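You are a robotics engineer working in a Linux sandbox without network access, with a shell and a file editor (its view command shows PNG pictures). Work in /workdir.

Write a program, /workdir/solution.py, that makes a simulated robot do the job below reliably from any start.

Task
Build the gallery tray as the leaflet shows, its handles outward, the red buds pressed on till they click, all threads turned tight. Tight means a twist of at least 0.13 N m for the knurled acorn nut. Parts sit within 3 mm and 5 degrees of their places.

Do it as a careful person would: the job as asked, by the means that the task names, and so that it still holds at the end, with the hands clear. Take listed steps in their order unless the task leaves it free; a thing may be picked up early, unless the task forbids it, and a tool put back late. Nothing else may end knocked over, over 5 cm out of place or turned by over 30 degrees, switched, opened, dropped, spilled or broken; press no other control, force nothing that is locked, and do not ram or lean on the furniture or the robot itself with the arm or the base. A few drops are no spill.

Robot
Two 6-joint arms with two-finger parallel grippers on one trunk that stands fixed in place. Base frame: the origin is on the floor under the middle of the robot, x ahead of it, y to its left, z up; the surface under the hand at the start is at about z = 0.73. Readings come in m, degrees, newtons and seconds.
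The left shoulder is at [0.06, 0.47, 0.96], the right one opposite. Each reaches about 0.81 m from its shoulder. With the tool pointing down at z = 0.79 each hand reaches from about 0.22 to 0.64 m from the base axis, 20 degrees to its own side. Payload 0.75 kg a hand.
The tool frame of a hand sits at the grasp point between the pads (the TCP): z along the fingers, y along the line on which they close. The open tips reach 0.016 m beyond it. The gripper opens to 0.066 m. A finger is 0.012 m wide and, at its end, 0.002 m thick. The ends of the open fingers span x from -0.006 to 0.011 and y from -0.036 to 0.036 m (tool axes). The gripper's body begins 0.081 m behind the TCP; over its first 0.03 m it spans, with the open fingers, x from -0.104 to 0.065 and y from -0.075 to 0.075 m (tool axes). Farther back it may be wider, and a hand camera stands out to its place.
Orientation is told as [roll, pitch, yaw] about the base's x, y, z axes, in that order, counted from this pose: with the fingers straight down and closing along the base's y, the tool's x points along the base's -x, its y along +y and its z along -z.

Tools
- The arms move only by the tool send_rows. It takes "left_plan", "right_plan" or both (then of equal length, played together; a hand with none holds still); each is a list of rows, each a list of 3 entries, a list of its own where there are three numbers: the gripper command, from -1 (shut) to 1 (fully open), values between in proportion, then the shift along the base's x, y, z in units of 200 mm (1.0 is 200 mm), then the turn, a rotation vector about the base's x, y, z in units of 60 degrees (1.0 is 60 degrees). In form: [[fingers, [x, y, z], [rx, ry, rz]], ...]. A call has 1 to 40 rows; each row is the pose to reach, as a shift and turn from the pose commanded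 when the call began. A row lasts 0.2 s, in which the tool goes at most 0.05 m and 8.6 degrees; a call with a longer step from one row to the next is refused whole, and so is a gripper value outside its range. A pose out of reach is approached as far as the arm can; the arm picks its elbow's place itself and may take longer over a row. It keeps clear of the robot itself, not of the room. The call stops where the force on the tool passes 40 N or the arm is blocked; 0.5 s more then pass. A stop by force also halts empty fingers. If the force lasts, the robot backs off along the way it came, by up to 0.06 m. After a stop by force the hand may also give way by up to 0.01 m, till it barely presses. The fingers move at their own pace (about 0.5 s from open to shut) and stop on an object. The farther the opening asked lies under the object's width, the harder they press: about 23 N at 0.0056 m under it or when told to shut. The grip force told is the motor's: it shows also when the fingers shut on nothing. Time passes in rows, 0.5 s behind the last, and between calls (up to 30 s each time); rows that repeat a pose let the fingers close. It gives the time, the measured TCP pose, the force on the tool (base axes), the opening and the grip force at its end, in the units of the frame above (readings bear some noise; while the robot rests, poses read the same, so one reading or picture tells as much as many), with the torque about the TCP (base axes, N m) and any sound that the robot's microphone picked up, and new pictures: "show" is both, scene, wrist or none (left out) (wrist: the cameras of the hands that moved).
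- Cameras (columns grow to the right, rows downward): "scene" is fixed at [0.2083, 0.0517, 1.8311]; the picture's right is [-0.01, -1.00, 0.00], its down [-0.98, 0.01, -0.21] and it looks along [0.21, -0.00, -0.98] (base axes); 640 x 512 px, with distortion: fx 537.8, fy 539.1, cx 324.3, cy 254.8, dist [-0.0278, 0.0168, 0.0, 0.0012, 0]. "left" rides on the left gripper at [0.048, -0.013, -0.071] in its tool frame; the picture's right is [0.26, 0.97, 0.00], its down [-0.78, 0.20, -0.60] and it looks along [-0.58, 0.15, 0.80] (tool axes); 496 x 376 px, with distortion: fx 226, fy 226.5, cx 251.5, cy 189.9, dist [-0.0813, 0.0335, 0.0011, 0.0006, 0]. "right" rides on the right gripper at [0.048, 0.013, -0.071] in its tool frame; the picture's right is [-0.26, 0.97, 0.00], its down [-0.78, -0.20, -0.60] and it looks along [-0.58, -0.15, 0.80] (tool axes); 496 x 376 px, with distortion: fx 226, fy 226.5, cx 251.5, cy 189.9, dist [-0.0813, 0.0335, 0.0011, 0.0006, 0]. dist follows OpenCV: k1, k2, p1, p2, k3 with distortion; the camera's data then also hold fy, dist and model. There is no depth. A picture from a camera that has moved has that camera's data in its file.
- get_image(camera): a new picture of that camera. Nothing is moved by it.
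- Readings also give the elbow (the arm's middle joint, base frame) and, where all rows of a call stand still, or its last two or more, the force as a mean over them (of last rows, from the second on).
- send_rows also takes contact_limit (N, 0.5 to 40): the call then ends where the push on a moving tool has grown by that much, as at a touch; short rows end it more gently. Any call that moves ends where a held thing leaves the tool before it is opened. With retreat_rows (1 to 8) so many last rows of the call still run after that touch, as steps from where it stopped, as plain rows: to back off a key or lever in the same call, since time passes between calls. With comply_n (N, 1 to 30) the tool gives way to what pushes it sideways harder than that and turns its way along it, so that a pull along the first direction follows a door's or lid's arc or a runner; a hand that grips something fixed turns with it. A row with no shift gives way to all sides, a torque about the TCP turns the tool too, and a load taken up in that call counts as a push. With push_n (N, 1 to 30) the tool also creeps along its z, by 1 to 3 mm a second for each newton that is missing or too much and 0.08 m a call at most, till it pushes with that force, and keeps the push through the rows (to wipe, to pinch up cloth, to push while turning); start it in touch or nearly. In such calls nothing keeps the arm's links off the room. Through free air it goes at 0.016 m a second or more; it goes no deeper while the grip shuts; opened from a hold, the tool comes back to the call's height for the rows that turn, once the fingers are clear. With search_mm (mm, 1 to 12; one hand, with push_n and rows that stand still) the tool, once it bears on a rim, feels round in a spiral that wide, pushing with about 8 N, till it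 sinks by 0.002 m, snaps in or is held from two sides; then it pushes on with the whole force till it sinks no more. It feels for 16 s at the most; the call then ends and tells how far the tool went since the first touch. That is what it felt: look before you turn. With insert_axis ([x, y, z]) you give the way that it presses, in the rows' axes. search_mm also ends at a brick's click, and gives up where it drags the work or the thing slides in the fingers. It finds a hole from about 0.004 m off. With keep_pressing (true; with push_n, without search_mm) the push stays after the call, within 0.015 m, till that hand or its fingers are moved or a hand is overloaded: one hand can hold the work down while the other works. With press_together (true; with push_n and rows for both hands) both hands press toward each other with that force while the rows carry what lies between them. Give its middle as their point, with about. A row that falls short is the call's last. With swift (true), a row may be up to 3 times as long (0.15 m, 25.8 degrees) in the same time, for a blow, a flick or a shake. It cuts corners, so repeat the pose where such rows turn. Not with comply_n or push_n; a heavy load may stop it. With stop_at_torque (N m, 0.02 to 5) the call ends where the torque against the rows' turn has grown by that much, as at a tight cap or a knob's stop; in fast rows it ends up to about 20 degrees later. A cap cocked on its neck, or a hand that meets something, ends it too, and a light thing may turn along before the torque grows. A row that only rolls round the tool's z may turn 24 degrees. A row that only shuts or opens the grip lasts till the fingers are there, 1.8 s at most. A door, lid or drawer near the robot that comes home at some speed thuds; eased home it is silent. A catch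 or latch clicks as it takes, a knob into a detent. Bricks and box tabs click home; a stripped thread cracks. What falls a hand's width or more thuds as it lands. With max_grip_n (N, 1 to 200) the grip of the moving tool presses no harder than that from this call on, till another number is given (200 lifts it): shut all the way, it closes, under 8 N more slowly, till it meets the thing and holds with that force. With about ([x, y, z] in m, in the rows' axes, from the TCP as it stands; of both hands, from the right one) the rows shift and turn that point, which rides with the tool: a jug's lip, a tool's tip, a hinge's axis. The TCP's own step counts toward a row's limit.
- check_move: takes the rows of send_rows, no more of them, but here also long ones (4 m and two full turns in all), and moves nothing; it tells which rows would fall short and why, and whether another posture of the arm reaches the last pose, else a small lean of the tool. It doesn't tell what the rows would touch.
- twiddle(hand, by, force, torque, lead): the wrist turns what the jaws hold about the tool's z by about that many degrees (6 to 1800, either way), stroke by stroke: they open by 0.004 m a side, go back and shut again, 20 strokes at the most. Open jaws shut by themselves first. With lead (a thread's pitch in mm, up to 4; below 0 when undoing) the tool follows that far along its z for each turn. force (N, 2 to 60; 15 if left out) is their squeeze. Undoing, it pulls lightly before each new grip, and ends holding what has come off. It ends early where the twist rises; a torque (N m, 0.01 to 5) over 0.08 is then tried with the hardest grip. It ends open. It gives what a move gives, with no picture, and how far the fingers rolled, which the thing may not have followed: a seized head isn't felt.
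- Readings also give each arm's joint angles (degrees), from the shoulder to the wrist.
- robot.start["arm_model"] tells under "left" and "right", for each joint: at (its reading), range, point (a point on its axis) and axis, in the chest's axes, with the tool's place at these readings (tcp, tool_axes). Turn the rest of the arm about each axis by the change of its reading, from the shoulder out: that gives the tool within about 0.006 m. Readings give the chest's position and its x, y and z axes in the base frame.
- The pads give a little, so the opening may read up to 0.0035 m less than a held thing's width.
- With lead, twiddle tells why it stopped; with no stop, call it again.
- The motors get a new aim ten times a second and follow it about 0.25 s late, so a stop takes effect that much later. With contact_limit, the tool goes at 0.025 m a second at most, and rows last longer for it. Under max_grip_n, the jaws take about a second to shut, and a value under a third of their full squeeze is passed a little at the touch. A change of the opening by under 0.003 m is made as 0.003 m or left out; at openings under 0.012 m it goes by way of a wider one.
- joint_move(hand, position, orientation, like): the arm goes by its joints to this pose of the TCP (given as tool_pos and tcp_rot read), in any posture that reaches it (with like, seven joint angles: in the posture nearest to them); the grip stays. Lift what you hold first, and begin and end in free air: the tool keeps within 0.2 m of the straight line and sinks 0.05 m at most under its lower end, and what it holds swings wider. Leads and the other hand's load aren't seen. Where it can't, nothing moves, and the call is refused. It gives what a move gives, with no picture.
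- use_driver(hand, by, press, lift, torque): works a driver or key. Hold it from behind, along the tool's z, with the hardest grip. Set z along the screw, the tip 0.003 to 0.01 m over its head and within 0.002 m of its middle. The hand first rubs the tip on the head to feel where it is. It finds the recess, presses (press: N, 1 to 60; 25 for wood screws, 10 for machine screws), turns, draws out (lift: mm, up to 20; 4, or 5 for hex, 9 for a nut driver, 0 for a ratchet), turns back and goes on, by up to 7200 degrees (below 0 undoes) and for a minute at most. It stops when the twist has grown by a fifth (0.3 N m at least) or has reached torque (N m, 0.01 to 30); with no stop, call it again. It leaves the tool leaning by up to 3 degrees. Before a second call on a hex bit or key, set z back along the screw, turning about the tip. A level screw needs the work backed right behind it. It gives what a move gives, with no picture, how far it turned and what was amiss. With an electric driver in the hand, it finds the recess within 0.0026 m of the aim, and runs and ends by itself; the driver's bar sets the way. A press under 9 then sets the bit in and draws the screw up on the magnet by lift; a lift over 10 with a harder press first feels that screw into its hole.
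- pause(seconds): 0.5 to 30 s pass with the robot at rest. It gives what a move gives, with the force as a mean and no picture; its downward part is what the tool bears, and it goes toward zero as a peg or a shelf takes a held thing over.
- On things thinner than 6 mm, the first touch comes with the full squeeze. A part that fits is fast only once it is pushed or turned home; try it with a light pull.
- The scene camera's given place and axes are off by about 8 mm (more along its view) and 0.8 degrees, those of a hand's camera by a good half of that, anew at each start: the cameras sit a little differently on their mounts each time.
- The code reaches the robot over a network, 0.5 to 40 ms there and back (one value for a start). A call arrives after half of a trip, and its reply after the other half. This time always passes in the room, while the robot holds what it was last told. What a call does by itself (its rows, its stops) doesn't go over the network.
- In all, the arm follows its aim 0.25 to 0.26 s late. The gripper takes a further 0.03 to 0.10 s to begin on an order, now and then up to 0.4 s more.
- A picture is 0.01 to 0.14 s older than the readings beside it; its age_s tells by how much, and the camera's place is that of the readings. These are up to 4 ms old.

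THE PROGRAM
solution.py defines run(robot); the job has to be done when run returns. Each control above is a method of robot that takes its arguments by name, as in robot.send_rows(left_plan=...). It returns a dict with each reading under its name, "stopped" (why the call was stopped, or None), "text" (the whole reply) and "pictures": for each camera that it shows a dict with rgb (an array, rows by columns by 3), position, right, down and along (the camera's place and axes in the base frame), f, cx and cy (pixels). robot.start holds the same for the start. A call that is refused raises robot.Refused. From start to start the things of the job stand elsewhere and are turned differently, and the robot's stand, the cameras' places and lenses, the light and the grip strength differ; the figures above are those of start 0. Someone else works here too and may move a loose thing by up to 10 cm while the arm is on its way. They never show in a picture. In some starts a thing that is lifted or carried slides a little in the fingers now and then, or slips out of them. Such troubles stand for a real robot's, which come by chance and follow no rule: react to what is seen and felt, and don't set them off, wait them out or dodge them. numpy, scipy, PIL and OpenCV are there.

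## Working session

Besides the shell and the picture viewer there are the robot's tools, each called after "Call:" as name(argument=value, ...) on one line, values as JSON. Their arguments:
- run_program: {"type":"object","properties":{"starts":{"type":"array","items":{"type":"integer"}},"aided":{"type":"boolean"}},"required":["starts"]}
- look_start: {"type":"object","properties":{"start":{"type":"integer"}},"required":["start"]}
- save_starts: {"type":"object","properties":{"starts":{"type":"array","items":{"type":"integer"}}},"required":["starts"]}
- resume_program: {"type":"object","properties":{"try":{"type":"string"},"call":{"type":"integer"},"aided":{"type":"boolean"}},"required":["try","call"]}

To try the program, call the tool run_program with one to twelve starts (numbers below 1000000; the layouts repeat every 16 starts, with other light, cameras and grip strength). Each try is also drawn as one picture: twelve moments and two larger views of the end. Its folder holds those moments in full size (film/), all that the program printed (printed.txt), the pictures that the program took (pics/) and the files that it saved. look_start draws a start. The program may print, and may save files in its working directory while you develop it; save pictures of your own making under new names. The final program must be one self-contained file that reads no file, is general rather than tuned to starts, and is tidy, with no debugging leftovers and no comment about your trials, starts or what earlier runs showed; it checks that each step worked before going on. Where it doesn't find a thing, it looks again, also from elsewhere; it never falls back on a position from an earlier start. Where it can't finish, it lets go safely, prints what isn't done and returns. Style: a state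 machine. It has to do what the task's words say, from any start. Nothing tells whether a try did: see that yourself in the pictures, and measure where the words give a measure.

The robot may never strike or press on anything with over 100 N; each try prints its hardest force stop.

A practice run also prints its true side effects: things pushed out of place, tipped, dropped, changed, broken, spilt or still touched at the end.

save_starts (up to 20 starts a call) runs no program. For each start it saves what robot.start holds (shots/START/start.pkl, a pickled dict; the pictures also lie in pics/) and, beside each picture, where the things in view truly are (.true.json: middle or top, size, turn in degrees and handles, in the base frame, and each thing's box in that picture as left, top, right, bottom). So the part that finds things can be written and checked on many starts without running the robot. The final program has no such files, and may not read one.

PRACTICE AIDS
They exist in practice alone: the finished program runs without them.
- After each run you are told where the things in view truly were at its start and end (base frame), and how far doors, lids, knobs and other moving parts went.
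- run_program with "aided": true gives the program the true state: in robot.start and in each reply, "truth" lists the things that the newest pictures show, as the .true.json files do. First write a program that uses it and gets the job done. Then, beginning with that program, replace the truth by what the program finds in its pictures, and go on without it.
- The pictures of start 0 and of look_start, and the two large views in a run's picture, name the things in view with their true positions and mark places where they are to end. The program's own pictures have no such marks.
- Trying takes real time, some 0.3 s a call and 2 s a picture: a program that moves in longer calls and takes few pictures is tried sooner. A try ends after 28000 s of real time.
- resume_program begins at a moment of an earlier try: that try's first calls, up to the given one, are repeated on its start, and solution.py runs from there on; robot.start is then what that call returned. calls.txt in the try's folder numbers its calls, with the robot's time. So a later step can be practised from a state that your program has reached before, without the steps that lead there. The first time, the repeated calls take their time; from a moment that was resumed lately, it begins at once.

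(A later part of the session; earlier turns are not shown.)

```bash
cd /workdir; cat src/d_world.py
```

```text
# ---------------------------------------------------------------- what is where

def doubt(sideways, upward, tilt, yaw):
    """A pose's covariance in the base's axes from spreads in mm and degrees."""
    return np.diag(np.array([sideways * MM, sideways * MM, upward * MM, tilt * DEG, tilt * DEG, yaw * DEG]) ** 2)


def carried(jacobian, lever):
    """The Jacobian of a pose that rides on another at this lever."""
    return np.r_[jacobian[:3] - skew(lever) @ jacobian[3:], jacobian[3:]]


def doubt_about(axes, lever, shifts, turns):
    """The covariance of a pose that may shift (mm) along these axes and turn (degrees) about a point at -lever."""
    J = carried(np.kron(np.eye(2), axes), lever) * np.r_[np.array(shifts) * MM, np.array(turns) * DEG]
    return J @ J.T


class Thing:
    """A rigid thing whose pose is held relative to its parent: the base (None), a hand or the frame."""

    def __init__(self, world, kind, R, p, covariance, parent=None):
        self.world, self.kind, self.slots = world, kind, world.take_slots(6)
        self.lost, self.failures, self.misfits = False, 0, 0
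        self.put(R, p, covariance, parent)

    def put(self, R, p, covariance, parent=None):
        base_R, base_p = parent.pose() if parent else (np.eye(3), np.zeros(3))
        self.parent, self.own_R, self.own_p = parent, base_R.T @ R, (p - base_p) @ base_R
        self.world.covariance[self.slots] = self.world.covariance[:, self.slots] = 0
        self.loosen(covariance)

    def loosen(self, covariance):
        axes = np.kron(np.eye(2), self.parent.R if self.parent else np.eye(3))
        self.world.covariance[np.ix_(self.slots, self.slots)] += axes.T @ covariance @ axes

    def pose(self):
        if not self.parent:
            return self.own_R, self.own_p
        R, p = self.parent.pose()
        return R @ self.own_R, p + R @ self.own_p

    @property
    def R(self):
        return self.pose()[0]

    @property
    def p(self):
        return self.pose()[1]

    @property
    def middle(self):
        R, p = self.pose()
        return p + R[:, 2] * HEIGHT.get(self.kind, 0) / 2

    def model(self):
        return (self.kind, *self.pose())

    def cloud(self):
        R, p = self.pose()
        return CLOUDS[self.kind] @ R.T + p

    def jacobian(self):
        if self.parent:
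            R = self.parent.R
            J = carried(self.parent.jacobian(), R @ self.own_p)
        else:
            R, J = np.eye(3), np.zeros((6, len(self.world.covariance)))
        J[:, self.slots] += np.kron(np.eye(2), R)
        return J

    def correct(self, change):
        self.own_p, self.own_R = self.own_p + change[:3], turn(change[3:]) @ self.own_R


class World:
    """One Kalman filter over the arms' errors, the cameras' mounts and the poses of all things."""

    def __init__(self):
        self.covariance, self.corrected = np.zeros((300, 300)), np.zeros(300)
        self.free_slots = list(range(300))
        self.hands, self.things, self.mat, self.last_seen = [], [], None, {}

    def take_slots(self, count):
        taken, self.free_slots = self.free_slots[:count], self.free_slots[count:]
        return taken

    def add(self, kind, R, p, covariance):
        self.things.append(Thing(self, kind, R, p, covariance))
        return self.things[-1]

    def forget(self, thing):
        if thing.kind in RADIUS or thing.kind == 'handle':
            if thing in self.things:
                self.things.remove(thing)
                self.free_slots += thing.slots
        thing.lost, thing.misfits, self.last_seen[thing.kind] = True, 0, thing.p
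        if thing.parent in self.hands:
            thing.put(*thing.pose(), doubt(0, 0, 0, 0))

    def known(self, *kinds):
        return [t for t in self.things if (t.kind in kinds or not kinds) and not t.lost
                and not (t.parent and t.parent.lost)]

    def loose(self, *kinds):
        return [t for t in self.known(*kinds) if not t.parent]

    def inside_mat(self, p):
        """How far points lie within the mat's edges."""
        return (BOARD - abs((p - self.mat.p) @ self.mat.R)[..., :2]).min(-1)

    def floor_at(self, p, margin=0.):
        """The height of the plate, the mat or the table under points; plate and mat count as wider by margin."""
        floor = np.where(self.inside_mat(p) > -margin, MAT_TOP, TABLE_TOP)
        for plate in self.known('plate'):
            if plate.parent not in self.hands:
                own = (p - plate.p) @ plate.R
                height = plate.p[2] + own[..., :2] @ plate.R[2, :2] + 2.2 * MM
                floor = np.where((abs(own[..., :2]) < np.array([.132, .092]) + margin).all(-1), height, floor)
        return floor

    def rest(self, thing):
        """If the thing stands with all its foot on the mat or on the table, it is level and at that height."""
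        R, p = thing.pose()
        inside = self.inside_mat(FEET[thing.kind] @ R.T + p)
        floor = MAT_TOP if inside.min() > 0 else TABLE_TOP if inside.max() < -2 * MM else np.inf
        if abs(p[2] - floor) < 3 * MM and tilt_of(R) < (12 if thing.kind in RADIUS else 3) * DEG:
            information = np.diag([(.3 * MM) ** -2] + [((.6 if thing.kind in RADIUS else .1) * DEG) ** -2] * 2)
            self.measure(thing.jacobian()[2:5], information, information @ [floor - p[2], *np.cross(R[:, 2], UP)[:2]])

    def measure(self, J, information, pull):
        cross = self.covariance @ J.T
        gain = cross @ np.linalg.inv(np.eye(len(J)) + information @ J @ cross)
        self.covariance -= gain @ information @ cross.T
        self.covariance = (self.covariance + self.covariance.T) / 2
        self.correct(gain @ pull)

    def correct(self, change):
        self.corrected += change
        for node in self.hands + [h.camera for h in self.hands] + self.things + [self.mat] * bool(self.mat):
            node.correct(change[node.slots])

    @contextmanager
    def looking_back(self):
        """Afterwards the hands stand again as they do now, whichever earlier views were entered."""
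        now = [(hand, hand.joints, hand.opening) for hand in self.hands]
        try:
            yield
        finally:
            for hand, joints, opening in now:
                hand.stand_at(joints, opening)

    def enter(self, view):
        """Sets the view's hand as it stood when the picture was taken."""
        view.hand.stand_at(view.joints, view.opening)
        view.R, view.eye = view.hand.camera.pose()

    def models(self, view, without=None):
        things = [t for t in self.known() + view.hand.fingers if t is not without]
        return [t.model() for t in things if t.kind not in RADIUS or view.shows(t.middle, -60)]

    def relative(self, view, thing):
        """The Jacobian and the covariance of a thing's pose as the camera sees it."""
        J = thing.jacobian() - carried(view.hand.camera.jacobian(), thing.p - view.eye)
        return J, J @ self.covariance @ J.T + doubt(.03, .03, .02, .02)

    def track(self, view, thing):
        """Measures a known thing in the view; follows it if it was nudged and forgets it if it is gone."""
        view.R, view.eye = view.hand.camera.pose()
        small, fixed = thing.kind in RADIUS, thing is self.mat or thing in view.hand.fingers
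        J, spread = self.relative(view, thing)
        others, reach = self.models(view, thing), .33 if small else .5
        fit = Fit(view, thing.model(), spread, others, reach)
        if not fit.size:
            return fit
        root = thing.parent if thing.kind in ('plate', 'rail') and isinstance(thing.parent, Thing) else thing
        if (fit.share < .6 or fit.strain > 22) and not fixed and not isinstance(root.parent, Thing):
            nudge = doubt(4, 3, 12, 20) if small else doubt(4, 4, 5, 3) if root.parent else doubt(6, .5, .4, 3)
            second = Fit(view, thing.model(), spread + nudge, others, reach)
            if second.share > max(.6, fit.share + (.12 if fit.strain < 22 else -.05)) and second.size > 8:
                root.loosen(nudge)
                fit = second
            fit.present = max(fit.present, second.present if second.share > .45 else 0)
        fit.taken = fit.share > .5 and fit.strain < 40
        if fit.taken:
            self.measure(J, fit.information, fit.pull)
        elif small and not thing.parent and fit.present < .25 and fit.size > 10:
            self.forget(thing)
        return fit

    def judge(self, thing, fits):
        """Forgets a large part if its place is bare, or if view after view disagrees with it and all that it bears."""
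        fits = [fit for t, fit in fits.items() if thing in (t, t.parent) and t.kind not in RADIUS]
        size, agreeing, bare = np.sum([[f.size, f.size * f.share, f.size * f.bare] for f in fits] + [[0, 0, 0]], 0)
        if size > (45 if thing.kind == 'handle' else 90):
            thing.misfits = 0 if agreeing > .45 * size else thing.misfits + (agreeing < .3 * size)
            if agreeing < .25 * size and bare > .55 * size or thing.misfits > 2:
                self.forget(thing)

    def observe(self, view):
        """Takes in all that a view shows; returns the fit of each thing in it."""
        self.enter(view)
        order = ['finger+', 'finger-', 'mat', 'plate', 'rail', 'frame', 'handle']
        things = sorted(view.hand.fingers + [self.mat] + self.known(),
                        key=lambda t: (t.parent is view.hand and t.kind in COUNT, (order + [t.kind]).index(t.kind)))
        fits = {t: self.track(view, t) for t in things
                if (t.kind not in RADIUS or view.shows(t.middle, -10)) and not (t.lost or t.parent and t.parent.lost)}
        self.enter(view)
        if not any(hand.held and hand.held.kind in LARGE[:3] for hand in self.hands):
            for thing in self.loose(*LARGE):
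                self.judge(thing, fits)
        for thing in self.loose(*RADIUS):
            if thing in fits and fits[thing].size and fits[thing].share < .85 and norm(thing.p - view.eye) < .26:
                self.reconsider(view, thing)
        for kind in RADIUS:
            self.spot(view, kind)
        for thing in self.loose(*FEET):
            self.rest(thing)
        return {t: fit for t, fit in fits.items() if fit.size}

    def resting_poses(self, kind, eye, ray):
        """The poses, with their doubts, in which a small part whose middle lies on this ray may rest."""
        def at_height(z):
            return eye + ray * (z - eye[2]) / ray[2]

        floors = {round(float(self.floor_at(at_height(MAT_TOP + z * MM), margin * MM)), 3)
                  for z, margin in ((8, -10), (8, 10), (32, -5))}
        spread = doubt(3, 1.5 * len(floors), 5 * len(floors), 12)
        axes = [UP] + [np.sin(tilt * DEG) * level(angle * DEG) + np.cos(tilt * DEG) * UP
                       for tilt in RESTING_TILTS[kind]
                       for angle in range(0, 180 if tilt == 90 and kind in ('baluster', 'rosette') else 360, 30)]
        for axis in axes:
            R = swing(UP, axis)
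            rise = -((CLOUDS[kind] - UP * HEIGHT[kind] / 2) @ R[2]).min()
            for floor in floors:
                yield R, at_height(floor + rise) - axis * HEIGHT[kind] / 2, spread

    def guess(self, view, kind, pixel, others, rival=None):
        """The best pose of a small part near this pixel, with its doubt; None if none fits or beats the rival."""
        ray = view.rays(pixel)[0]
        distance = (MAT_TOP + 8 * MM - view.eye[2]) / min(ray[2], -1e-3)
        if not .05 < distance < .36 or self.inside_mat(view.eye + ray * distance) < -.14:
            return None
        half = int(view.focal[0] / 2 * .017 / distance / (ray @ view.R[:, 2]) ** 1.5) + 2
        slide = half // 2
        cells = np.round((pixel - .5) / 2).astype(int) + np.stack(np.meshgrid(*[np.arange(-half - slide,
                                                                                         half + slide + 1)] * 2), -1)
        held = np.clip(cells, 0, view.size // 2 - 1)
        rays = view.rays(cells * 2 + .5).reshape(*cells.shape[:2], 3)
        chances = view.chances[:, held[..., 1], held[..., 0]]
        small = [m for m in others if m[0] in RADIUS]
        hidden = (cells != held).any(-1) | (cast(small, view.eye, rays.reshape(-1, 3))[2] >= 0).reshape(cells.shape[:2])
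        classes, own = CLASSES[kind] + [HOLE], chances[CLASSES[kind]].sum(0)
        gains = np.stack([np.where(hidden, -.3, np.log((chances[c] + .15 * own + .7 * chances[FINGER] + .03)
                                                       / (1.03 - own - .5 * chances[HOLE]))) for c in classes], -1)

        def painted(R, p, window):
            met = cast([(kind, R, p)], view.eye, window.reshape(-1, 3))[1].reshape(window.shape[:2])
            return (met[..., None] == classes).astype('f4')

        ranked = []
        for R, p, spread in self.resting_poses(kind, view.eye, ray):
            scores = cv2.matchTemplate(gains.astype('f4'), painted(R, p, rays[slide:-slide, slide:-slide]),
                                       cv2.TM_CCORR)
            row, column = np.unravel_index(scores.argmax(), scores.shape)
            before, after = rays[half + slide, half + slide], rays[half + row, half + column]
            drop = p[2] + R[2, 2] * HEIGHT[kind] / 2 - view.eye[2]
            ranked.append((scores.max(), R, p + drop * (after / after[2] - before / before[2]), spread))
        ranked.sort(key=lambda entry: -entry[0])
        best, result = (painted(*rival, rays) * gains).sum() * 1.04 if rival else 0, None
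        for _, R, p, spread in ranked[:3]:
            fit = Fit(view, (kind, R, p), spread, others)
            score = (painted(fit.R, fit.p, rays) * gains).sum() - fit.strain * 2
            if fit.share > .6 and fit.size > 9 and score > max(best, 0):
                best, result = score, (fit.R, fit.p, spread)
        return result

    def reconsider(self, view, thing):
        better = self.guess(view, thing.kind, view.project(thing.middle), self.models(view, thing), thing.pose())
        if better:
            thing.put(*better)
            self.track(view, thing)

    def spot(self, view, kind):
        """Adds the small parts of this kind that the view shows and no known thing explains."""
        mask = np.isin(view.labels, CLASSES[kind])
        mask |= (view.labels == HOLE) & (cv2.dilate(mask.astype('u1'), np.ones((7, 7))) > 0)
        for _ in range(8):
            if len(rows) < 20:
                return
            explaining = [t.model() for t in self.known('handle', *RADIUS)]
            mask[rows, columns] = cast(explaining, view.eye, view.rays(np.c_[columns, rows] * 2 + .5))[2] < 0
            depth = cv2.GaussianBlur(cv2.distanceTransform(np.pad(mask, 1).astype('u1'), cv2.DIST_L2, 3), (0, 0), 1.5)
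            if depth.max() < 1.6:
                return
            row, column = np.array(np.unravel_index(depth.argmax(), depth.shape)) - 1
            found = self.guess(view, kind, np.array([column, row]) * 2 + .5, self.models(view))
            if found and len(self.free_slots) > 30:
                middle = found[1] + found[0][:, 2] * HEIGHT[kind] / 2
                for old in self.loose(*RADIUS):
                    if norm(old.middle - middle) < 12 * MM:
                        self.forget(old)
                self.track(view, self.add(kind, *found))
            rows, columns = np.ogrid[:mask.shape[0], :mask.shape[1]]
            mask &= np.hypot(rows - row, columns - column) > 1.5 * depth.max() + 1

    def plan_view(self, views, layers, step):
        """For each (class, height) a map from above, over all views: 1 where it shows, -1 where it doesn't."""
        x, y = np.meshgrid(np.arange(.05, .9, step), np.arange(-.75, .85, step), indexing='ij')
        maps = []
        for wanted, height in layers:
            points, total, weight = np.stack([x, y, np.full(x.shape, height)], -1), 0, .15
            for view in views:
                self.enter(view)
                cells = ((view.project(points) - .5) / 2).astype('f4')
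                against = view.chances[OTHER] + (wanted != MAT) * view.chances[MAT]
                near = view.shows(points) * np.minimum(.3 / np.linalg.norm(points - view.eye, axis=-1), 1) ** 4
                pro, contra = (cv2.remap(m, cells, None, cv2.INTER_LINEAR) for m in (view.chances[wanted], against))
                total, weight = total + near * (pro - contra), weight + near * (pro + contra)
            maps.append(total / weight)
        return np.dstack(maps).astype('f4'), np.array([x[0, 0], y[0, 0]])

    def match(self, kind, views, layers, floor, step, yaws):
        """The level pose at which a large part fits the views best, and the share of it that they confirm."""
        evidence, corner = self.plan_view(views, [(c, floor + z) for c, z in layers], step)
        for thing in self.known(kind):
            for x, y in (thing.cloud()[:, :2] - corner) / step:
                cv2.circle(evidence, (int(y), int(x)), 2, (0,) * 4, -1)
        half = int(np.linalg.norm(CLOUDS[kind][:, :2], axis=1).max() / step) + 1
        x, y = np.mgrid[-half:half + 1, -half:half + 1] * step
        rays = unit(np.c_[x.ravel(), y.ravel(), np.full(x.size, -3.)])
        met = cast([(kind, np.eye(3), np.zeros(3))], 3 * UP, rays)[1].reshape(x.shape)
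        stencil = (met[..., None] == [c for c, _ in layers]).astype('f4')
        evidence, best = np.pad(evidence, ((half, half), (half, half), (0, 0))), (-1,)
        for yaw in yaws:
            turned = cv2.warpAffine(stencil, cv2.getRotationMatrix2D((half, half), yaw, 1), x.shape)
            scores = cv2.matchTemplate(evidence, turned.reshape(stencil.shape), cv2.TM_CCORR) / stencil.sum()
            if scores.max() > best[0]:
                best = scores.max(), rot_z(yaw * DEG), np.r_[
                    corner + step * np.array(np.unravel_index(scores.argmax(), scores.shape)), floor]
        return best

    def calibrate(self, views):
        """Finds the mat and the large parts in the first views and, by them, the errors of arms and cameras."""
        score, R, p = self.match('mat', views, [(MAT, 0)], MAT_TOP, 8 * MM, range(0, 180, 3))
        if score < .25:
            return False
        self.mat = Thing(self, 'mat', R, p, doubt(20, .1, .03, 2))
        start = self.covariance.copy()
        lasting = [slot for hand in self.hands for slot in hand.slots[:9] + hand.camera.slots]
        for round_ in range(6):
            if round_ >= 3:
                self.locate_missing(views)
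            self.covariance = start.copy()
            for thing in self.things:
                thing.loosen(doubt(6, 4, 2.5, 2))
            drift = np.linalg.solve(start[np.ix_(lasting, lasting)], self.corrected[lasting])
            for view in views:
                self.enter(view)
                for thing in view.hand.fingers + [self.mat] + self.known():
                    self.track(view, thing)
            self.correct(-self.covariance[:, lasting] @ drift)
        return True

    def locate_missing(self, views):
        for kind in LARGE:
            while sum(t.kind == kind and not t.lost for t in self.things) < COUNT[kind] and self.locate(kind, views):
                pass

    def locate(self, kind, views):
        """Looks in the views for a large part that isn't known; returns whether it found one."""
        layers = {'frame': [(FRAME_TOP, 22 * MM)], 'plate': [(FLOOR, 2.5 * MM)], 'rail': [(RAIL_TOP, 12 * MM)],
                  'handle': [(HANDLE_TOP, 8 * MM), (LOOP, 23 * MM)]}[kind]
        yaws = range(0, 360, 8) if kind == 'handle' else range(0, 180, 4)
        old = next((t for t in self.things if t.kind == kind and t.lost), None)
        load = [t for t in self.things if t.kind == 'plate' and old and t.parent is old]
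        if load:
            score, R, p = self.match('plate', views, [(FLOOR, 24 * MM)], MAT_TOP, 3 * MM, yaws)
            R = R if R[:, 0] @ old.R[:, 0] > 0 else rot_z(np.pi) @ R
        else:
            floors = [MAT_TOP] + [MAT_TOP + .025, MAT_TOP + .05, MAT_TOP + .075] * bool(old)
            score, R, p = max((self.match(kind, views, layers, floor, 3 * MM, yaws) for floor in floors),
                              key=lambda found: found[0])
        if score < .2:
            return False
        spread = doubt(6, 8, 5, 3) if old else doubt(4, 4, 4 if kind == 'handle' else 2.5, 3)
        thing = old or self.add(kind, R, p, spread)
        thing.lost = False
        for _ in range(2):
            thing.put(R, p, spread)
            fits = []
            for view in sorted(views, key=lambda v: norm(v.eye - p)):
                self.enter(view)
                fits += [self.track(view, t) for t in load + [thing]]
            R, p = thing.pose()
        if sum(f.size * f.share for f in fits) < max(.5 * sum(f.size for f in fits), 40):
            self.forget(thing)
        return not thing.lost
```

```bash
cd /workdir; cat dev.py; cat mall.sh; cat cm3.py | head -60; sed -n 1,160p src/b_models.py | cut -c1-170
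```

```text
"""development harness around core.Job: trace, snapshots for labelling, checkpoints"""
import os,sys,pickle,time,traceback,json,io,copy
os.environ['OMP_NUM_THREADS']=os.environ['OPENBLAS_NUM_THREADS']='1'
sys.path.insert(0,'/workdir')
import numpy as np,cv2,core
from core import *
np.set_printoptions(linewidth=200,suppress=True,precision=1)
NAME={'frame':'frame','plate':'plate','rail':'rail','handle':'handle','baluster':'balu','nut':'knur','rosette':'rose','bud':'enam'}
class Halt(BaseException): pass
class Proxy:
    def __init__(s,robot,cfg): s.r,s.start,s.Refused,s.n,s.t,s.truth,s.cfg,s.depth=robot,robot.start,robot.Refused,0,robot.start.get('t',0),[],cfg,0;s.f=open('trace.txt','w',buffering=1);s.t0=s.t;s.rows=[]
    def log(s,*a): print(f'{s.n:4d} {s.t:6.1f}','  '*s.depth+' '.join(str(x) for x in a),file=s.f)
    def send_rows(s,**k):
        if s.t-s.t0>s.cfg.get('seconds',1e9): raise Halt('time')
        s.n+=1;r=s.r.send_rows(**k);s.t=r['t'];h='left' if 'left_plan' in k else 'right';s.last=r
        s.rows.append((s.n,k,{a:b for a,b in r.items() if a not in('pictures','truth','text')}))
        if r['stopped'] or 'heard' in r['text']: s.log('!!',r['stopped'],[l for l in r['text'].split('\n') if 'heard' in l])
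        return r
    def joint_move(s,**k):
        s.n+=1;r=s.r.joint_move(**k);s.t=r['t'];s.last=r;s.log('joint_move',k['hand'],r['stopped'],r[k['hand']+'_tool_pos'],r[k['hand']+'_tcp_rot']);s.rows.append((s.n,k,{a:b for a,b in r.items() if a not in('pictures','truth','text')}));return r
    def get_image(s,**k):
        s.n+=1;r=s.r.get_image(**k);s.truth=r.get('truth',[]);s.pic=r['pictures'][k['camera']];return r
def versus(t,truth):
    c=t.p+t.R@((CLOUDS[t.kind].min(0)+CLOUDS[t.kind].max(0))/2);L=[u for u in truth if NAME.get(t.kind,'?') in u['name']]
    if L:
        u=min(L,key=lambda u:norm(u['centre']-c));d=(c-u['centre'])*1e3
        if norm(d)<40: return f"{t.kind}{np.round(d,1)}t{tilt_of(t.R)/DEG:.0f}/{u['tilt']:.0f}"
    return f'{t.kind}?{np.round(c*1e3)}t{tilt_of(t.R)/DEG:.0f}'
def short(a):
    if isinstance(a,Thing): return f'{a.kind}@{np.round(a.p*1e3).astype(int)}'
    if isinstance(a,Hand): return a.side
    if isinstance(a,Seat): return f'seat-{a.kind}{np.round(a.p[:2]*1e3).astype(int)}'
    if isinstance(a,(list,tuple)): return '['+','.join(filter(None,map(short,a)))+']'
    if isinstance(a,np.ndarray): return str(np.round(a*1e3,1)) if a.shape==(3,) else ''
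    if isinstance(a,float): return '%.4g'%a
    return str(a) if isinstance(a,(int,str,bool,np.bool_)) else ''
PX=None
def wrap(cls,name,after=None):
    f=getattr(cls,name,None)
    if f is None or hasattr(f,'orig'): return
    def g(self,*a,**k):
        if not after: PX.log(name,short(a))
        PX.depth+=not after
        try: r=f(self,*a,**k)
        except Setback as e:
            if not getattr(e,'told',0): PX.log('SETBACK',e);e.told=1;checkpoint(JOB,'s')
            raise
        finally: PX.depth-=not after
        if after: after(self,a,k,r)
        elif isinstance(r,(bool,np.bool_)): PX.log(name,'->',r)
        return r
    g.orig=f;setattr(cls,name,g)
def after_go(h,a,k,r):
    R,p=a[-1][:2];F=np.array(PX.last[h.side+'_force'])
    PX.log('go',h.side[0],len(a),short(p),'miss',short(h.p-p),np.round(turn_of(h.R@R.T)/DEG,1),'T'*k.get('touching',0),'op%.1f'%(h.opening*1e3),'Fz%.0f'%F[2],'q',np.round(h.joints/DEG).astype(int))
def after_view(w,a,k,v):
    v.n,v.truth=PX.n,PX.truth
    if PX.cfg.get('snap',1): os.makedirs('snap',exist_ok=True);cv2.imwrite(f'snap/{v.n:04d}.png',PX.pic['rgb'][...,::-1])
def after_in(w,a,k,fits):
    v=a[0];W=w.world;Ts=[W.mat]+W.known()+v.hand.fingers
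    key=[t for t in fits if t.parent is v.hand and t.kind in COUNT or t.kind in('frame','plate','rail')]
    PX.log('look',v.hand.side[0],v.n,' '.join(f'{t.kind[:4]}{"*"*(t.parent is v.hand)}:{f.share:.2f}/{f.size:.0f}'+('' if f.taken else 'X')+(f'/s{f.strain:.0f}' if f.strain>15 else '') for t,f in fits.items() if t in key or not f.taken and f.size>15),'|',' '.join(versus(t,v.truth) for t in key if t.parent in W.hands or t.kind=='frame') if v.truth else '')
    if PX.cfg.get('snap',1):
        d=dict(n=v.n,side=v.hand.side,focal=v.focal,centre=v.centre,lens=v.lens,R=v.R,eye=v.eye,opening=v.opening,joints=v.joints,he=(v.hand.camera.own_R,v.hand.camera.own_p),state=JOB.state,truth=v.truth,errors=v.hand.errors.copy())
        with W.looking_back():
            W.enter(v);d['R'],d['eye']=v.R,v.eye
            d['things']=[dict(id=id(t),kind=t.kind,R=t.R,p=t.p,parent=None if not t.parent else getattr(t.parent,'side','frame'),fit=(fits[t].share,fits[t].size,fits[t].taken,fits[t].present) if t in fits else None) for t in Ts]
        pickle.dump(d,open(f'snap/{v.n:04d}.pkl','wb'))
def checkpoint(job,pre=''):
    w=job.worker;keep=w.robot,w.segmenter,w.views;w.robot=w.segmenter=w.left.robot=w.right.robot=None;w.views=[]
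    os.makedirs('ck',exist_ok=True);pickle.dump((job,PX.r.dump() if type(PX.r).__name__=='Mock' else None),open(f'ck/{pre}{PX.n:04d}.pkl','wb'))
    w.robot,w.segmenter,w.views=keep;w.left.robot=w.right.robot=w.robot
def run(robot,cfg=None):
    global PX,JOB
    cfg=cfg or json.load(open('/workdir/cfg.json'));PX=Proxy(robot,cfg);t0=time.time();c0=time.process_time()
    for n in 'survey search find post_watcher grasp pick let_go put_down transfer drag inspect mount attach free_hands lower'.split()+cfg.get('wrap',[]): wrap(Worker,n)
    for n in 'engage slip_on feel_in push_home'.split(): wrap(Fitting,n)
    for n in 'tighten press_on_top leave'.split(): wrap(Job,n)
    wrap(Hand,'go',after_go);wrap(Worker,'take_view',after_view);wrap(Worker,'take_in',after_in)
    wrap(Hand,'work_fingers',lambda h,a,k,r:PX.log('fingers',short(a),'-> %.1f'%(h.opening*1e3)))
    def landing(h,a,k,r):
        P=h.p+a[0]@h.R.T;J=h.levers(P)[:,:,1];m=P+J*((a[1]-P)[:,2].mean()/J[:,2].mean())-a[1];PX.log('line_up','%.1f'%(np.linalg.norm(m[:,:2],axis=1).max()*1e3),short(m.mean(0)),'h%.1f'%((P-a[1])[:,2].min()*1e3));h.lined=a[:2]
    def sunk(h,a,k,r):
        o,t=getattr(h,'lined',None) or (np.zeros((1,3)),h.p[None]);h.lined=None;PX.log('sink','%.1f'%(a[0]*1e3),'miss %.1f'%((h.p[2]-a[0])*1e3),'off',short((h.p+o@h.R.T-t).mean(0)),'op%.1f'%(h.opening*1e3),'Fz%.0f'%PX.last[h.side+'_force'][2])
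    wrap(Hand,'line_up',landing);wrap(Hand,'sink',sunk)
    wrap(Hand,'wiggle',lambda h,a,k,r:PX.log('wiggle','miss',short(h.p-a[1])))
    wrap(Hand,'roll',lambda h,a,k,r:PX.log('roll %.0f'%(a[0]/DEG),'q6 %.0f twist %.3f op %.1f'%(h.joints[5]/DEG,h.twist,h.opening*1e3),short(h.p)))
    wrap(World,'forget',lambda w,a,k,r:PX.log('forget',short(a)));wrap(World,'add',lambda w,a,k,r:PX.log('add',short(r),'t%.0f'%(tilt_of(r.R)/DEG)))
    if cfg.get('resume'):
        JOB=pickle.load(open(cfg['resume'],'rb'))[0];w=JOB.worker;w.robot=w.left.robot=w.right.robot=PX;w.segmenter=core.Segmenter();PX.n=int(cfg['resume'][-8:-4])
        if cfg.get('patch'): exec(cfg['patch'],dict(globals(),job=JOB))
    else: JOB=Job(PX)
    job=JOB;step=Job.step;S=[];rec=Job.recover;nset=[0]
    def mystep(self):
        if self.state in cfg.get('until',[]): raise Halt('until')
        if nset[0]>=cfg.get('setbacks',99): raise Halt('setbacks')
        checkpoint(self);PX.log('=====',self.state);S.append(f'{self.state[:4]}@{PX.n}');step(self)
    def myrec(self): nset[0]+=1;print(f'  (call {PX.n})');rec(self)
    Job.step,Job.recover=mystep,myrec
    try: job.run()
    except Halt as e: print('HALT',e);checkpoint(job)
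    except Exception: traceback.print_exc(file=sys.stdout);PX.log(traceback.format_exc())
    finally: Job.step,Job.recover=step,rec
    pickle.dump(PX.rows,open('rows.pkl','wb'))
    if cfg.get('steps',1): print(' '.join(S))
    print(f'state {job.state} calls {PX.n} sim {PX.t:.0f}s real {time.time()-t0:.0f}s cpu {time.process_time()-c0:.0f}s setbacks {nset[0]}')
    return job
#!/bin/bash
# mock on layouts given (default all), two at a time
L=${@:-$(seq 16 31)}; echo $L | tr ' ' '\n' | CFG='{"steps":0}' xargs -P2 -I{} sh -c 'python mock.py {} > mk/o{}.txt 2>&1'
for i in $L; do cat mk/o$i.txt | grep -v "^\[\]\|The tray is built\|(call" | cut -c1-200 | head -${N:-12}; done
from dev import *
from scipy.optimize import minimize
B,OK=pickle.load(open('v/cm.pkl','rb'));B=[b for b in B if b[2][2]<.9 and b[2][0]>.2];RB,PB=np.array([b[1] for b in B]),np.array([b[2] for b in B])*1e3
def gap(x):
    S=np.array([(x[2],x[3],x[4],0),(x[2],-x[3],x[4],0),(x[5],x[6],x[7],0),(x[5],-x[6],x[7],0),(0,0,x[8],x[9]),(x[10],0,x[11],0)]);W=np.einsum('nij,kj->nki',RB,S[:,:3])+PB[:,None]
    return (W[...,0]-S[:,3]-x[0]-x[1]*np.exp(-(W[...,1]/x[12])**2)+x[13]*np.maximum(W[...,2]-x[14],0)).min(1)
x0=np.array([150,30,68,75,-77,-107,75,-77,-200,40,90,-80,150,.4,850.]);sc=np.r_[[1]*13,200,1]
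f=lambda x:(lambda g:np.mean(np.where(g>0,15*g,-g)))(gap(x))+2e-4*(((x-x0)*sc)**2).sum()
best=x0
for _ in range(8): best=minimize(f,best+np.random.normal(size=15)*3/sc,method='Powell').x if _==0 else min([best,minimize(f,best+np.random.normal(size=15)*8/sc,method='Powell').x],key=f)
print(len(B),np.round(best,2).tolist(),np.percentile(gap(best),[0,5,25,50,75,95,99,100]),np.percentile(gap(x0),[0,5,25,50,75,95,99,100]))


# ---------------------------------------------------------------- the parts' shapes

(OTHER, FINGER, MAT, FRAME_TOP, FRAME_SIDE, STUD, FLOOR, RIM, RAIL_TOP, RAIL_SIDE, HANDLE_TOP, HANDLE_SIDE, LOOP,
 BALUSTER_SIDE, BALUSTER_END, ROSETTE_FACE, ROSETTE_SIDE, NUT_SIDE, NUT_BASE, NUT_DOME, BUD_SIDE, BUD_BASE,
 HOLE) = range(23)


class Surface:
    """A skin of quads over rows of points (mm), with a picture class for each band between two rows."""

    def __init__(self, rows, classes, spacing=3.):
        rows = np.array(rows, float) * MM
        bands, around = rows.shape[0] - 1, rows.shape[1]
        ahead = np.roll(rows, -1, 1)
        self.quads = np.stack([rows[:-1], ahead[:-1], ahead[1:], rows[1:]], 2).reshape(-1, 4, 3)
        self.normals = unit(np.cross(self.quads[:, 2] - self.quads[:, 0], self.quads[:, 3] - self.quads[:, 1]))
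        self.offsets = (self.normals * self.quads.mean(1)).sum(1)
        self.classes = np.repeat(np.broadcast_to(classes, bands), around)
        self.centre = (rows.min((0, 1)) + rows.max((0, 1))) / 2
        self.radius = np.linalg.norm(rows - self.centre, axis=2).max()
        face = np.arange(bands * around).reshape(bands, around)
        rim = np.pad(face, ((1, 1), (0, 0)), constant_values=-1)
        sides = np.c_[np.r_[rim[:-1].ravel(), face.ravel()], np.r_[rim[1:].ravel(), np.roll(face, 1, 1).ravel()]]
        starts = np.r_[rows.reshape(-1, 3), rows[:-1].reshape(-1, 3)]
        spans = np.r_[ahead.reshape(-1, 3), rows[1:].reshape(-1, 3)] - starts
        pieces = np.ceil(np.linalg.norm(spans, axis=1) / (spacing * MM) - 1e-6).astype(int)
        edge = np.repeat(np.arange(len(spans)), pieces)
        rank = np.arange(len(edge)) - np.repeat(np.cumsum(pieces) - pieces, pieces)
        self.spans = spans[edge] / pieces[edge, None]
        self.points = starts[edge] + self.spans * (rank[:, None] + .5)
        self.sides = sides[edge]

    def outline(self, eye):
        """Which edge pieces are a silhouette or a border between classes from this eye."""
        shown = np.r_[np.where(self.normals @ eye > self.offsets + 1e-7, self.classes, -1), -1][self.sides]
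        return shown[:, 0] != shown[:, 1]

    def cast(self, eye, rays):
        """The rays that meet the surface, with the distance and the class of each."""
        to = self.centre - eye
        reach = to @ to - self.radius ** 2
        near = np.flatnonzero(rays @ to > np.sqrt(reach)) if reach > 0 else np.arange(len(rays))
        height = self.offsets - self.normals @ eye
        front = np.flatnonzero(height < -1e-7)
        if not len(near) or not len(front):
            return near[:0], np.zeros(0), near[:0]
        corners = self.quads[front] - eye
        walls = np.cross(corners, np.roll(corners, -1, 1)).astype('f4')
        picked = rays[near].astype('f4')
        inside = picked @ walls[:, 0].T <= 1e-12
        for k in (1, 2, 3):
            inside &= picked @ walls[:, k].T <= 1e-12
        ray, face = np.nonzero(inside)
        ray, face = near[ray], front[face]
        distance = height[face] / np.minimum((rays[ray] * self.normals[face]).sum(1), -1e-9)
        order = np.argsort(-distance)
        return ray[order], distance[order], self.classes[face[order]]


def lathe(profile, classes, at=(0, 0), around=24):
    """A solid of revolution from (radius, height) pairs that run from below, round the outside, to the top."""
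    angles = np.arange(around) * 2 * np.pi / around
    grow = 1 + (1 - np.cos(np.pi / around)) * 2 / 3
    return Surface([np.c_[at[0] + grow * r * np.cos(angles), at[1] + grow * r * np.sin(angles), np.full(around, z)]
                    for r, z in profile], classes)


def hole(radius, height, at=(0, 0), down=False):
    return lathe([(0, height - .05), (radius, height - .05)] if down else [(radius, height + .05), (0, height + .05)],
                 HOLE, at, 12)


def slab(profile, classes, spacing=3.):
    """The like of a lathe for rounded oblongs: (half length, half width, corner radius, height)."""
    quarter = np.repeat(np.arange(4), 5)
    angles = (quarter + np.tile(np.linspace(0, 1, 5), 4)) * np.pi / 2
    sx, sy = np.array([1, -1, -1, 1])[quarter], np.array([1, 1, -1, -1])[quarter]
    return Surface([np.c_[sx * (a - r) + r * np.cos(angles), sy * (b - r) + r * np.sin(angles), np.full(20, z)]
                    for a, b, r, z in profile], classes, spacing)


def band(outer, inner, low, high, side, top):
    return slab([(*outer, low), (*outer, high), (*inner, high), (*inner, low)], [side, top, side])


def tube(path, radii):
    path = np.array(path, float)
    along = unit(np.gradient(path, axis=0))
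    across = unit(np.cross(along[0], along[len(path) // 2]))
    angles = np.arange(10)[:, None] * np.pi / 5
    return Surface([p + r * (np.cos(angles) * across + np.sin(angles) * np.cross(t, across))
                    for p, t, r in zip(path, along, radii)], LOOP)


def finger(side):
    rows = [[(x, side * y, z) for x, y in ((far, pad), (near, pad), (near, back), (far, back))][::-side]
            for z, far, near, pad, back in ((-25, -15.7, 17, 4.1, 19.9), (16.2, -.72, 9.1, 0, 2.05), (16.2, 4, 4, 1, 1))]
    return Surface([r[::-1] for r in rows], FINGER, 2.)


CORNER_STUDS = [(112, 45), (-112, 45), (-112, -45), (112, -45)]
MIDDLE_STUDS = [(0, 72), (0, -72)]
STUDS = CORNER_STUDS + MIDDLE_STUDS
HALF_LOOP = [(2.2, 26.9, 6.6), (16.3, 25.7, 15.4), (26.9, 19.2, 23.1), (32.1, 11.3, 26.1)]
HALF_BALUSTER = [(0, 0), (8.58, 0), (8.58, 2.5), (5.67, 5.2), (7.64, 10)]
SHAPES = {
    'mat': [slab([(435.4, 160.3, .1, 0), (0, 0, 0, 0)], MAT, 6.)],
    'frame': [band((120.2, 80.2, 12.3), (103.8, 63.8, 5.8), 14.5, 22, FRAME_SIDE, FRAME_TOP)]
    + [lathe([(2.7, 22), (2.7, 66.2), (2.93, 66.5), (2.93, 76.8), (2, 78), (0, 78)], STUD, at, 12)
       for at in CORNER_STUDS]
    + [lathe([(2.6, 22), (2.6, 74.4), (1.5, 75.6), (0, 75.6)], STUD, at, 12) for at in MIDDLE_STUDS]
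    + [lathe([(4.7, 0), (8.2, 3), (9.4, 6), (8.2, 9), (5.7, 14.5)], FRAME_SIDE, (x, y), 12)
       for x in (109, -109) for y in (69, -69)],
    'plate': [slab([(132.6, 92.5, 4.9, 0), (132.6, 92.5, 4.9, 14), (130.5, 90.4, 2.8, 14), (130.5, 90.4, 2.8, 2.5),
                    (0, 0, 0, 2.5)], [RIM, RIM, RIM, FLOOR])] + [hole(3.5, 2.5, at) for at in STUDS],
    'rail': [band((124.85, 79.1, 10.5), (104.4, 64.5, 5), 0, 8, RAIL_SIDE, RAIL_TOP)]
    + [hole(3.4, 8, at) for at in STUDS],
    'handle': [slab([(9.6, 55.1, 8, 0), (9.6, 55.1, 8, 8), (0, 0, 0, 8)], [HANDLE_SIDE, HANDLE_TOP]),
               hole(3.5, 8, (0, 45)), hole(3.5, 8, (0, -45)),
               tube(HALF_LOOP + [(34.6, 0, 27.5)] + [(x, -y, z) for x, y, z in HALF_LOOP[::-1]],
                    [2.9, 3.4, 3.5, 3.9, 4.5, 3.9, 3.5, 3.4, 2.9])],
    'baluster': [lathe(HALF_BALUSTER + [(7.9, 15)] + [(r, 30 - z) for r, z in HALF_BALUSTER[::-1]],
                       [BALUSTER_END] + [BALUSTER_SIDE] * 8 + [BALUSTER_END]), hole(3.9, 30), hole(3.9, 0, down=True)],
    'rosette': [lathe([(0, 0), (11.8, 0), (11.8, 8), (0, 8)], [ROSETTE_FACE, ROSETTE_SIDE, ROSETTE_FACE]),
                hole(3.9, 8), hole(3.9, 0, down=True)],
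    'nut': [lathe([(0, 0), (9.1, 0), (9.1, 14.2), (7, 14.2), (5.6, 19.5), (3.6, 22.5), (0, 24.1)],
                  [NUT_BASE, NUT_SIDE] + [NUT_DOME] * 4), hole(4, 0, down=True)],
    'bud': [lathe([(0, 0), (7.4, 0), (7.9, 4), (7.6, 9), (6.1, 14), (2.9, 18), (0, 20.2)], [BUD_BASE] + [BUD_SIDE] * 5),
            hole(3.6, 0, down=True)],
    'finger+': [finger(1)],
    'finger-': [finger(-1)],
}
CLASSES = {kind: sorted({int(c) for s in shape for c in s.classes} - {HOLE}) for kind, shape in SHAPES.items()}
CLOUDS = {kind: np.concatenate([s.points for s in shape]) for kind, shape in SHAPES.items()}
COUNT = {'frame': 1, 'plate': 1, 'rail': 1, 'handle': 2, 'baluster': 6, 'nut': 4, 'rosette': 2, 'bud': 2}
LARGE = ('plate', 'rail', 'frame', 'handle')
RADIUS = {'baluster': 8.5 * MM, 'nut': 9.1 * MM, 'rosette': 12 * MM, 'bud': 7.9 * MM}
HEIGHT = {'baluster': 30 * MM, 'nut': 24 * MM, 'rosette': 8 * MM, 'bud': 20 * MM}
RESTING_TILTS = {'baluster': (90,), 'nut': (90, 122), 'rosette': (22, 43, 90), 'bud': (90, 110)}
FEET = {kind: np.array([(x * a, y * b, 0) for a in (1, -1) for b in (1, -1)]) * MM for kind, x, y in (
    ('frame', 111, 71), ('plate', 25, 25), ('handle', 9, 12), ('baluster', 4, 4), ('nut', 4, 4), ('rosette', 4, 4),
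    ('bud', 4, 4))}
TABLE_TOP = .73
MAT_TOP = .74
BOARD = np.array([438, 164]) * MM


def cast(models, eye, rays):
    """For each ray the distance, class and index of the nearest of the models (kind, R, p) that it meets."""
    distance, classes, which = np.full(len(rays), 9.), np.zeros(len(rays), int), np.full(len(rays), -1)
    for index, (kind, R, p) in enumerate(models):
        own_eye, own_rays = (eye - p) @ R, rays @ R
        for surface in SHAPES[kind]:
            ray, far, met = surface.cast(own_eye, own_rays)
            nearer = far < distance[ray]
            ray = ray[nearer]
            distance[ray], classes[ray], which[ray] = far[nearer], met[nearer], index
    return distance, classes, which
```

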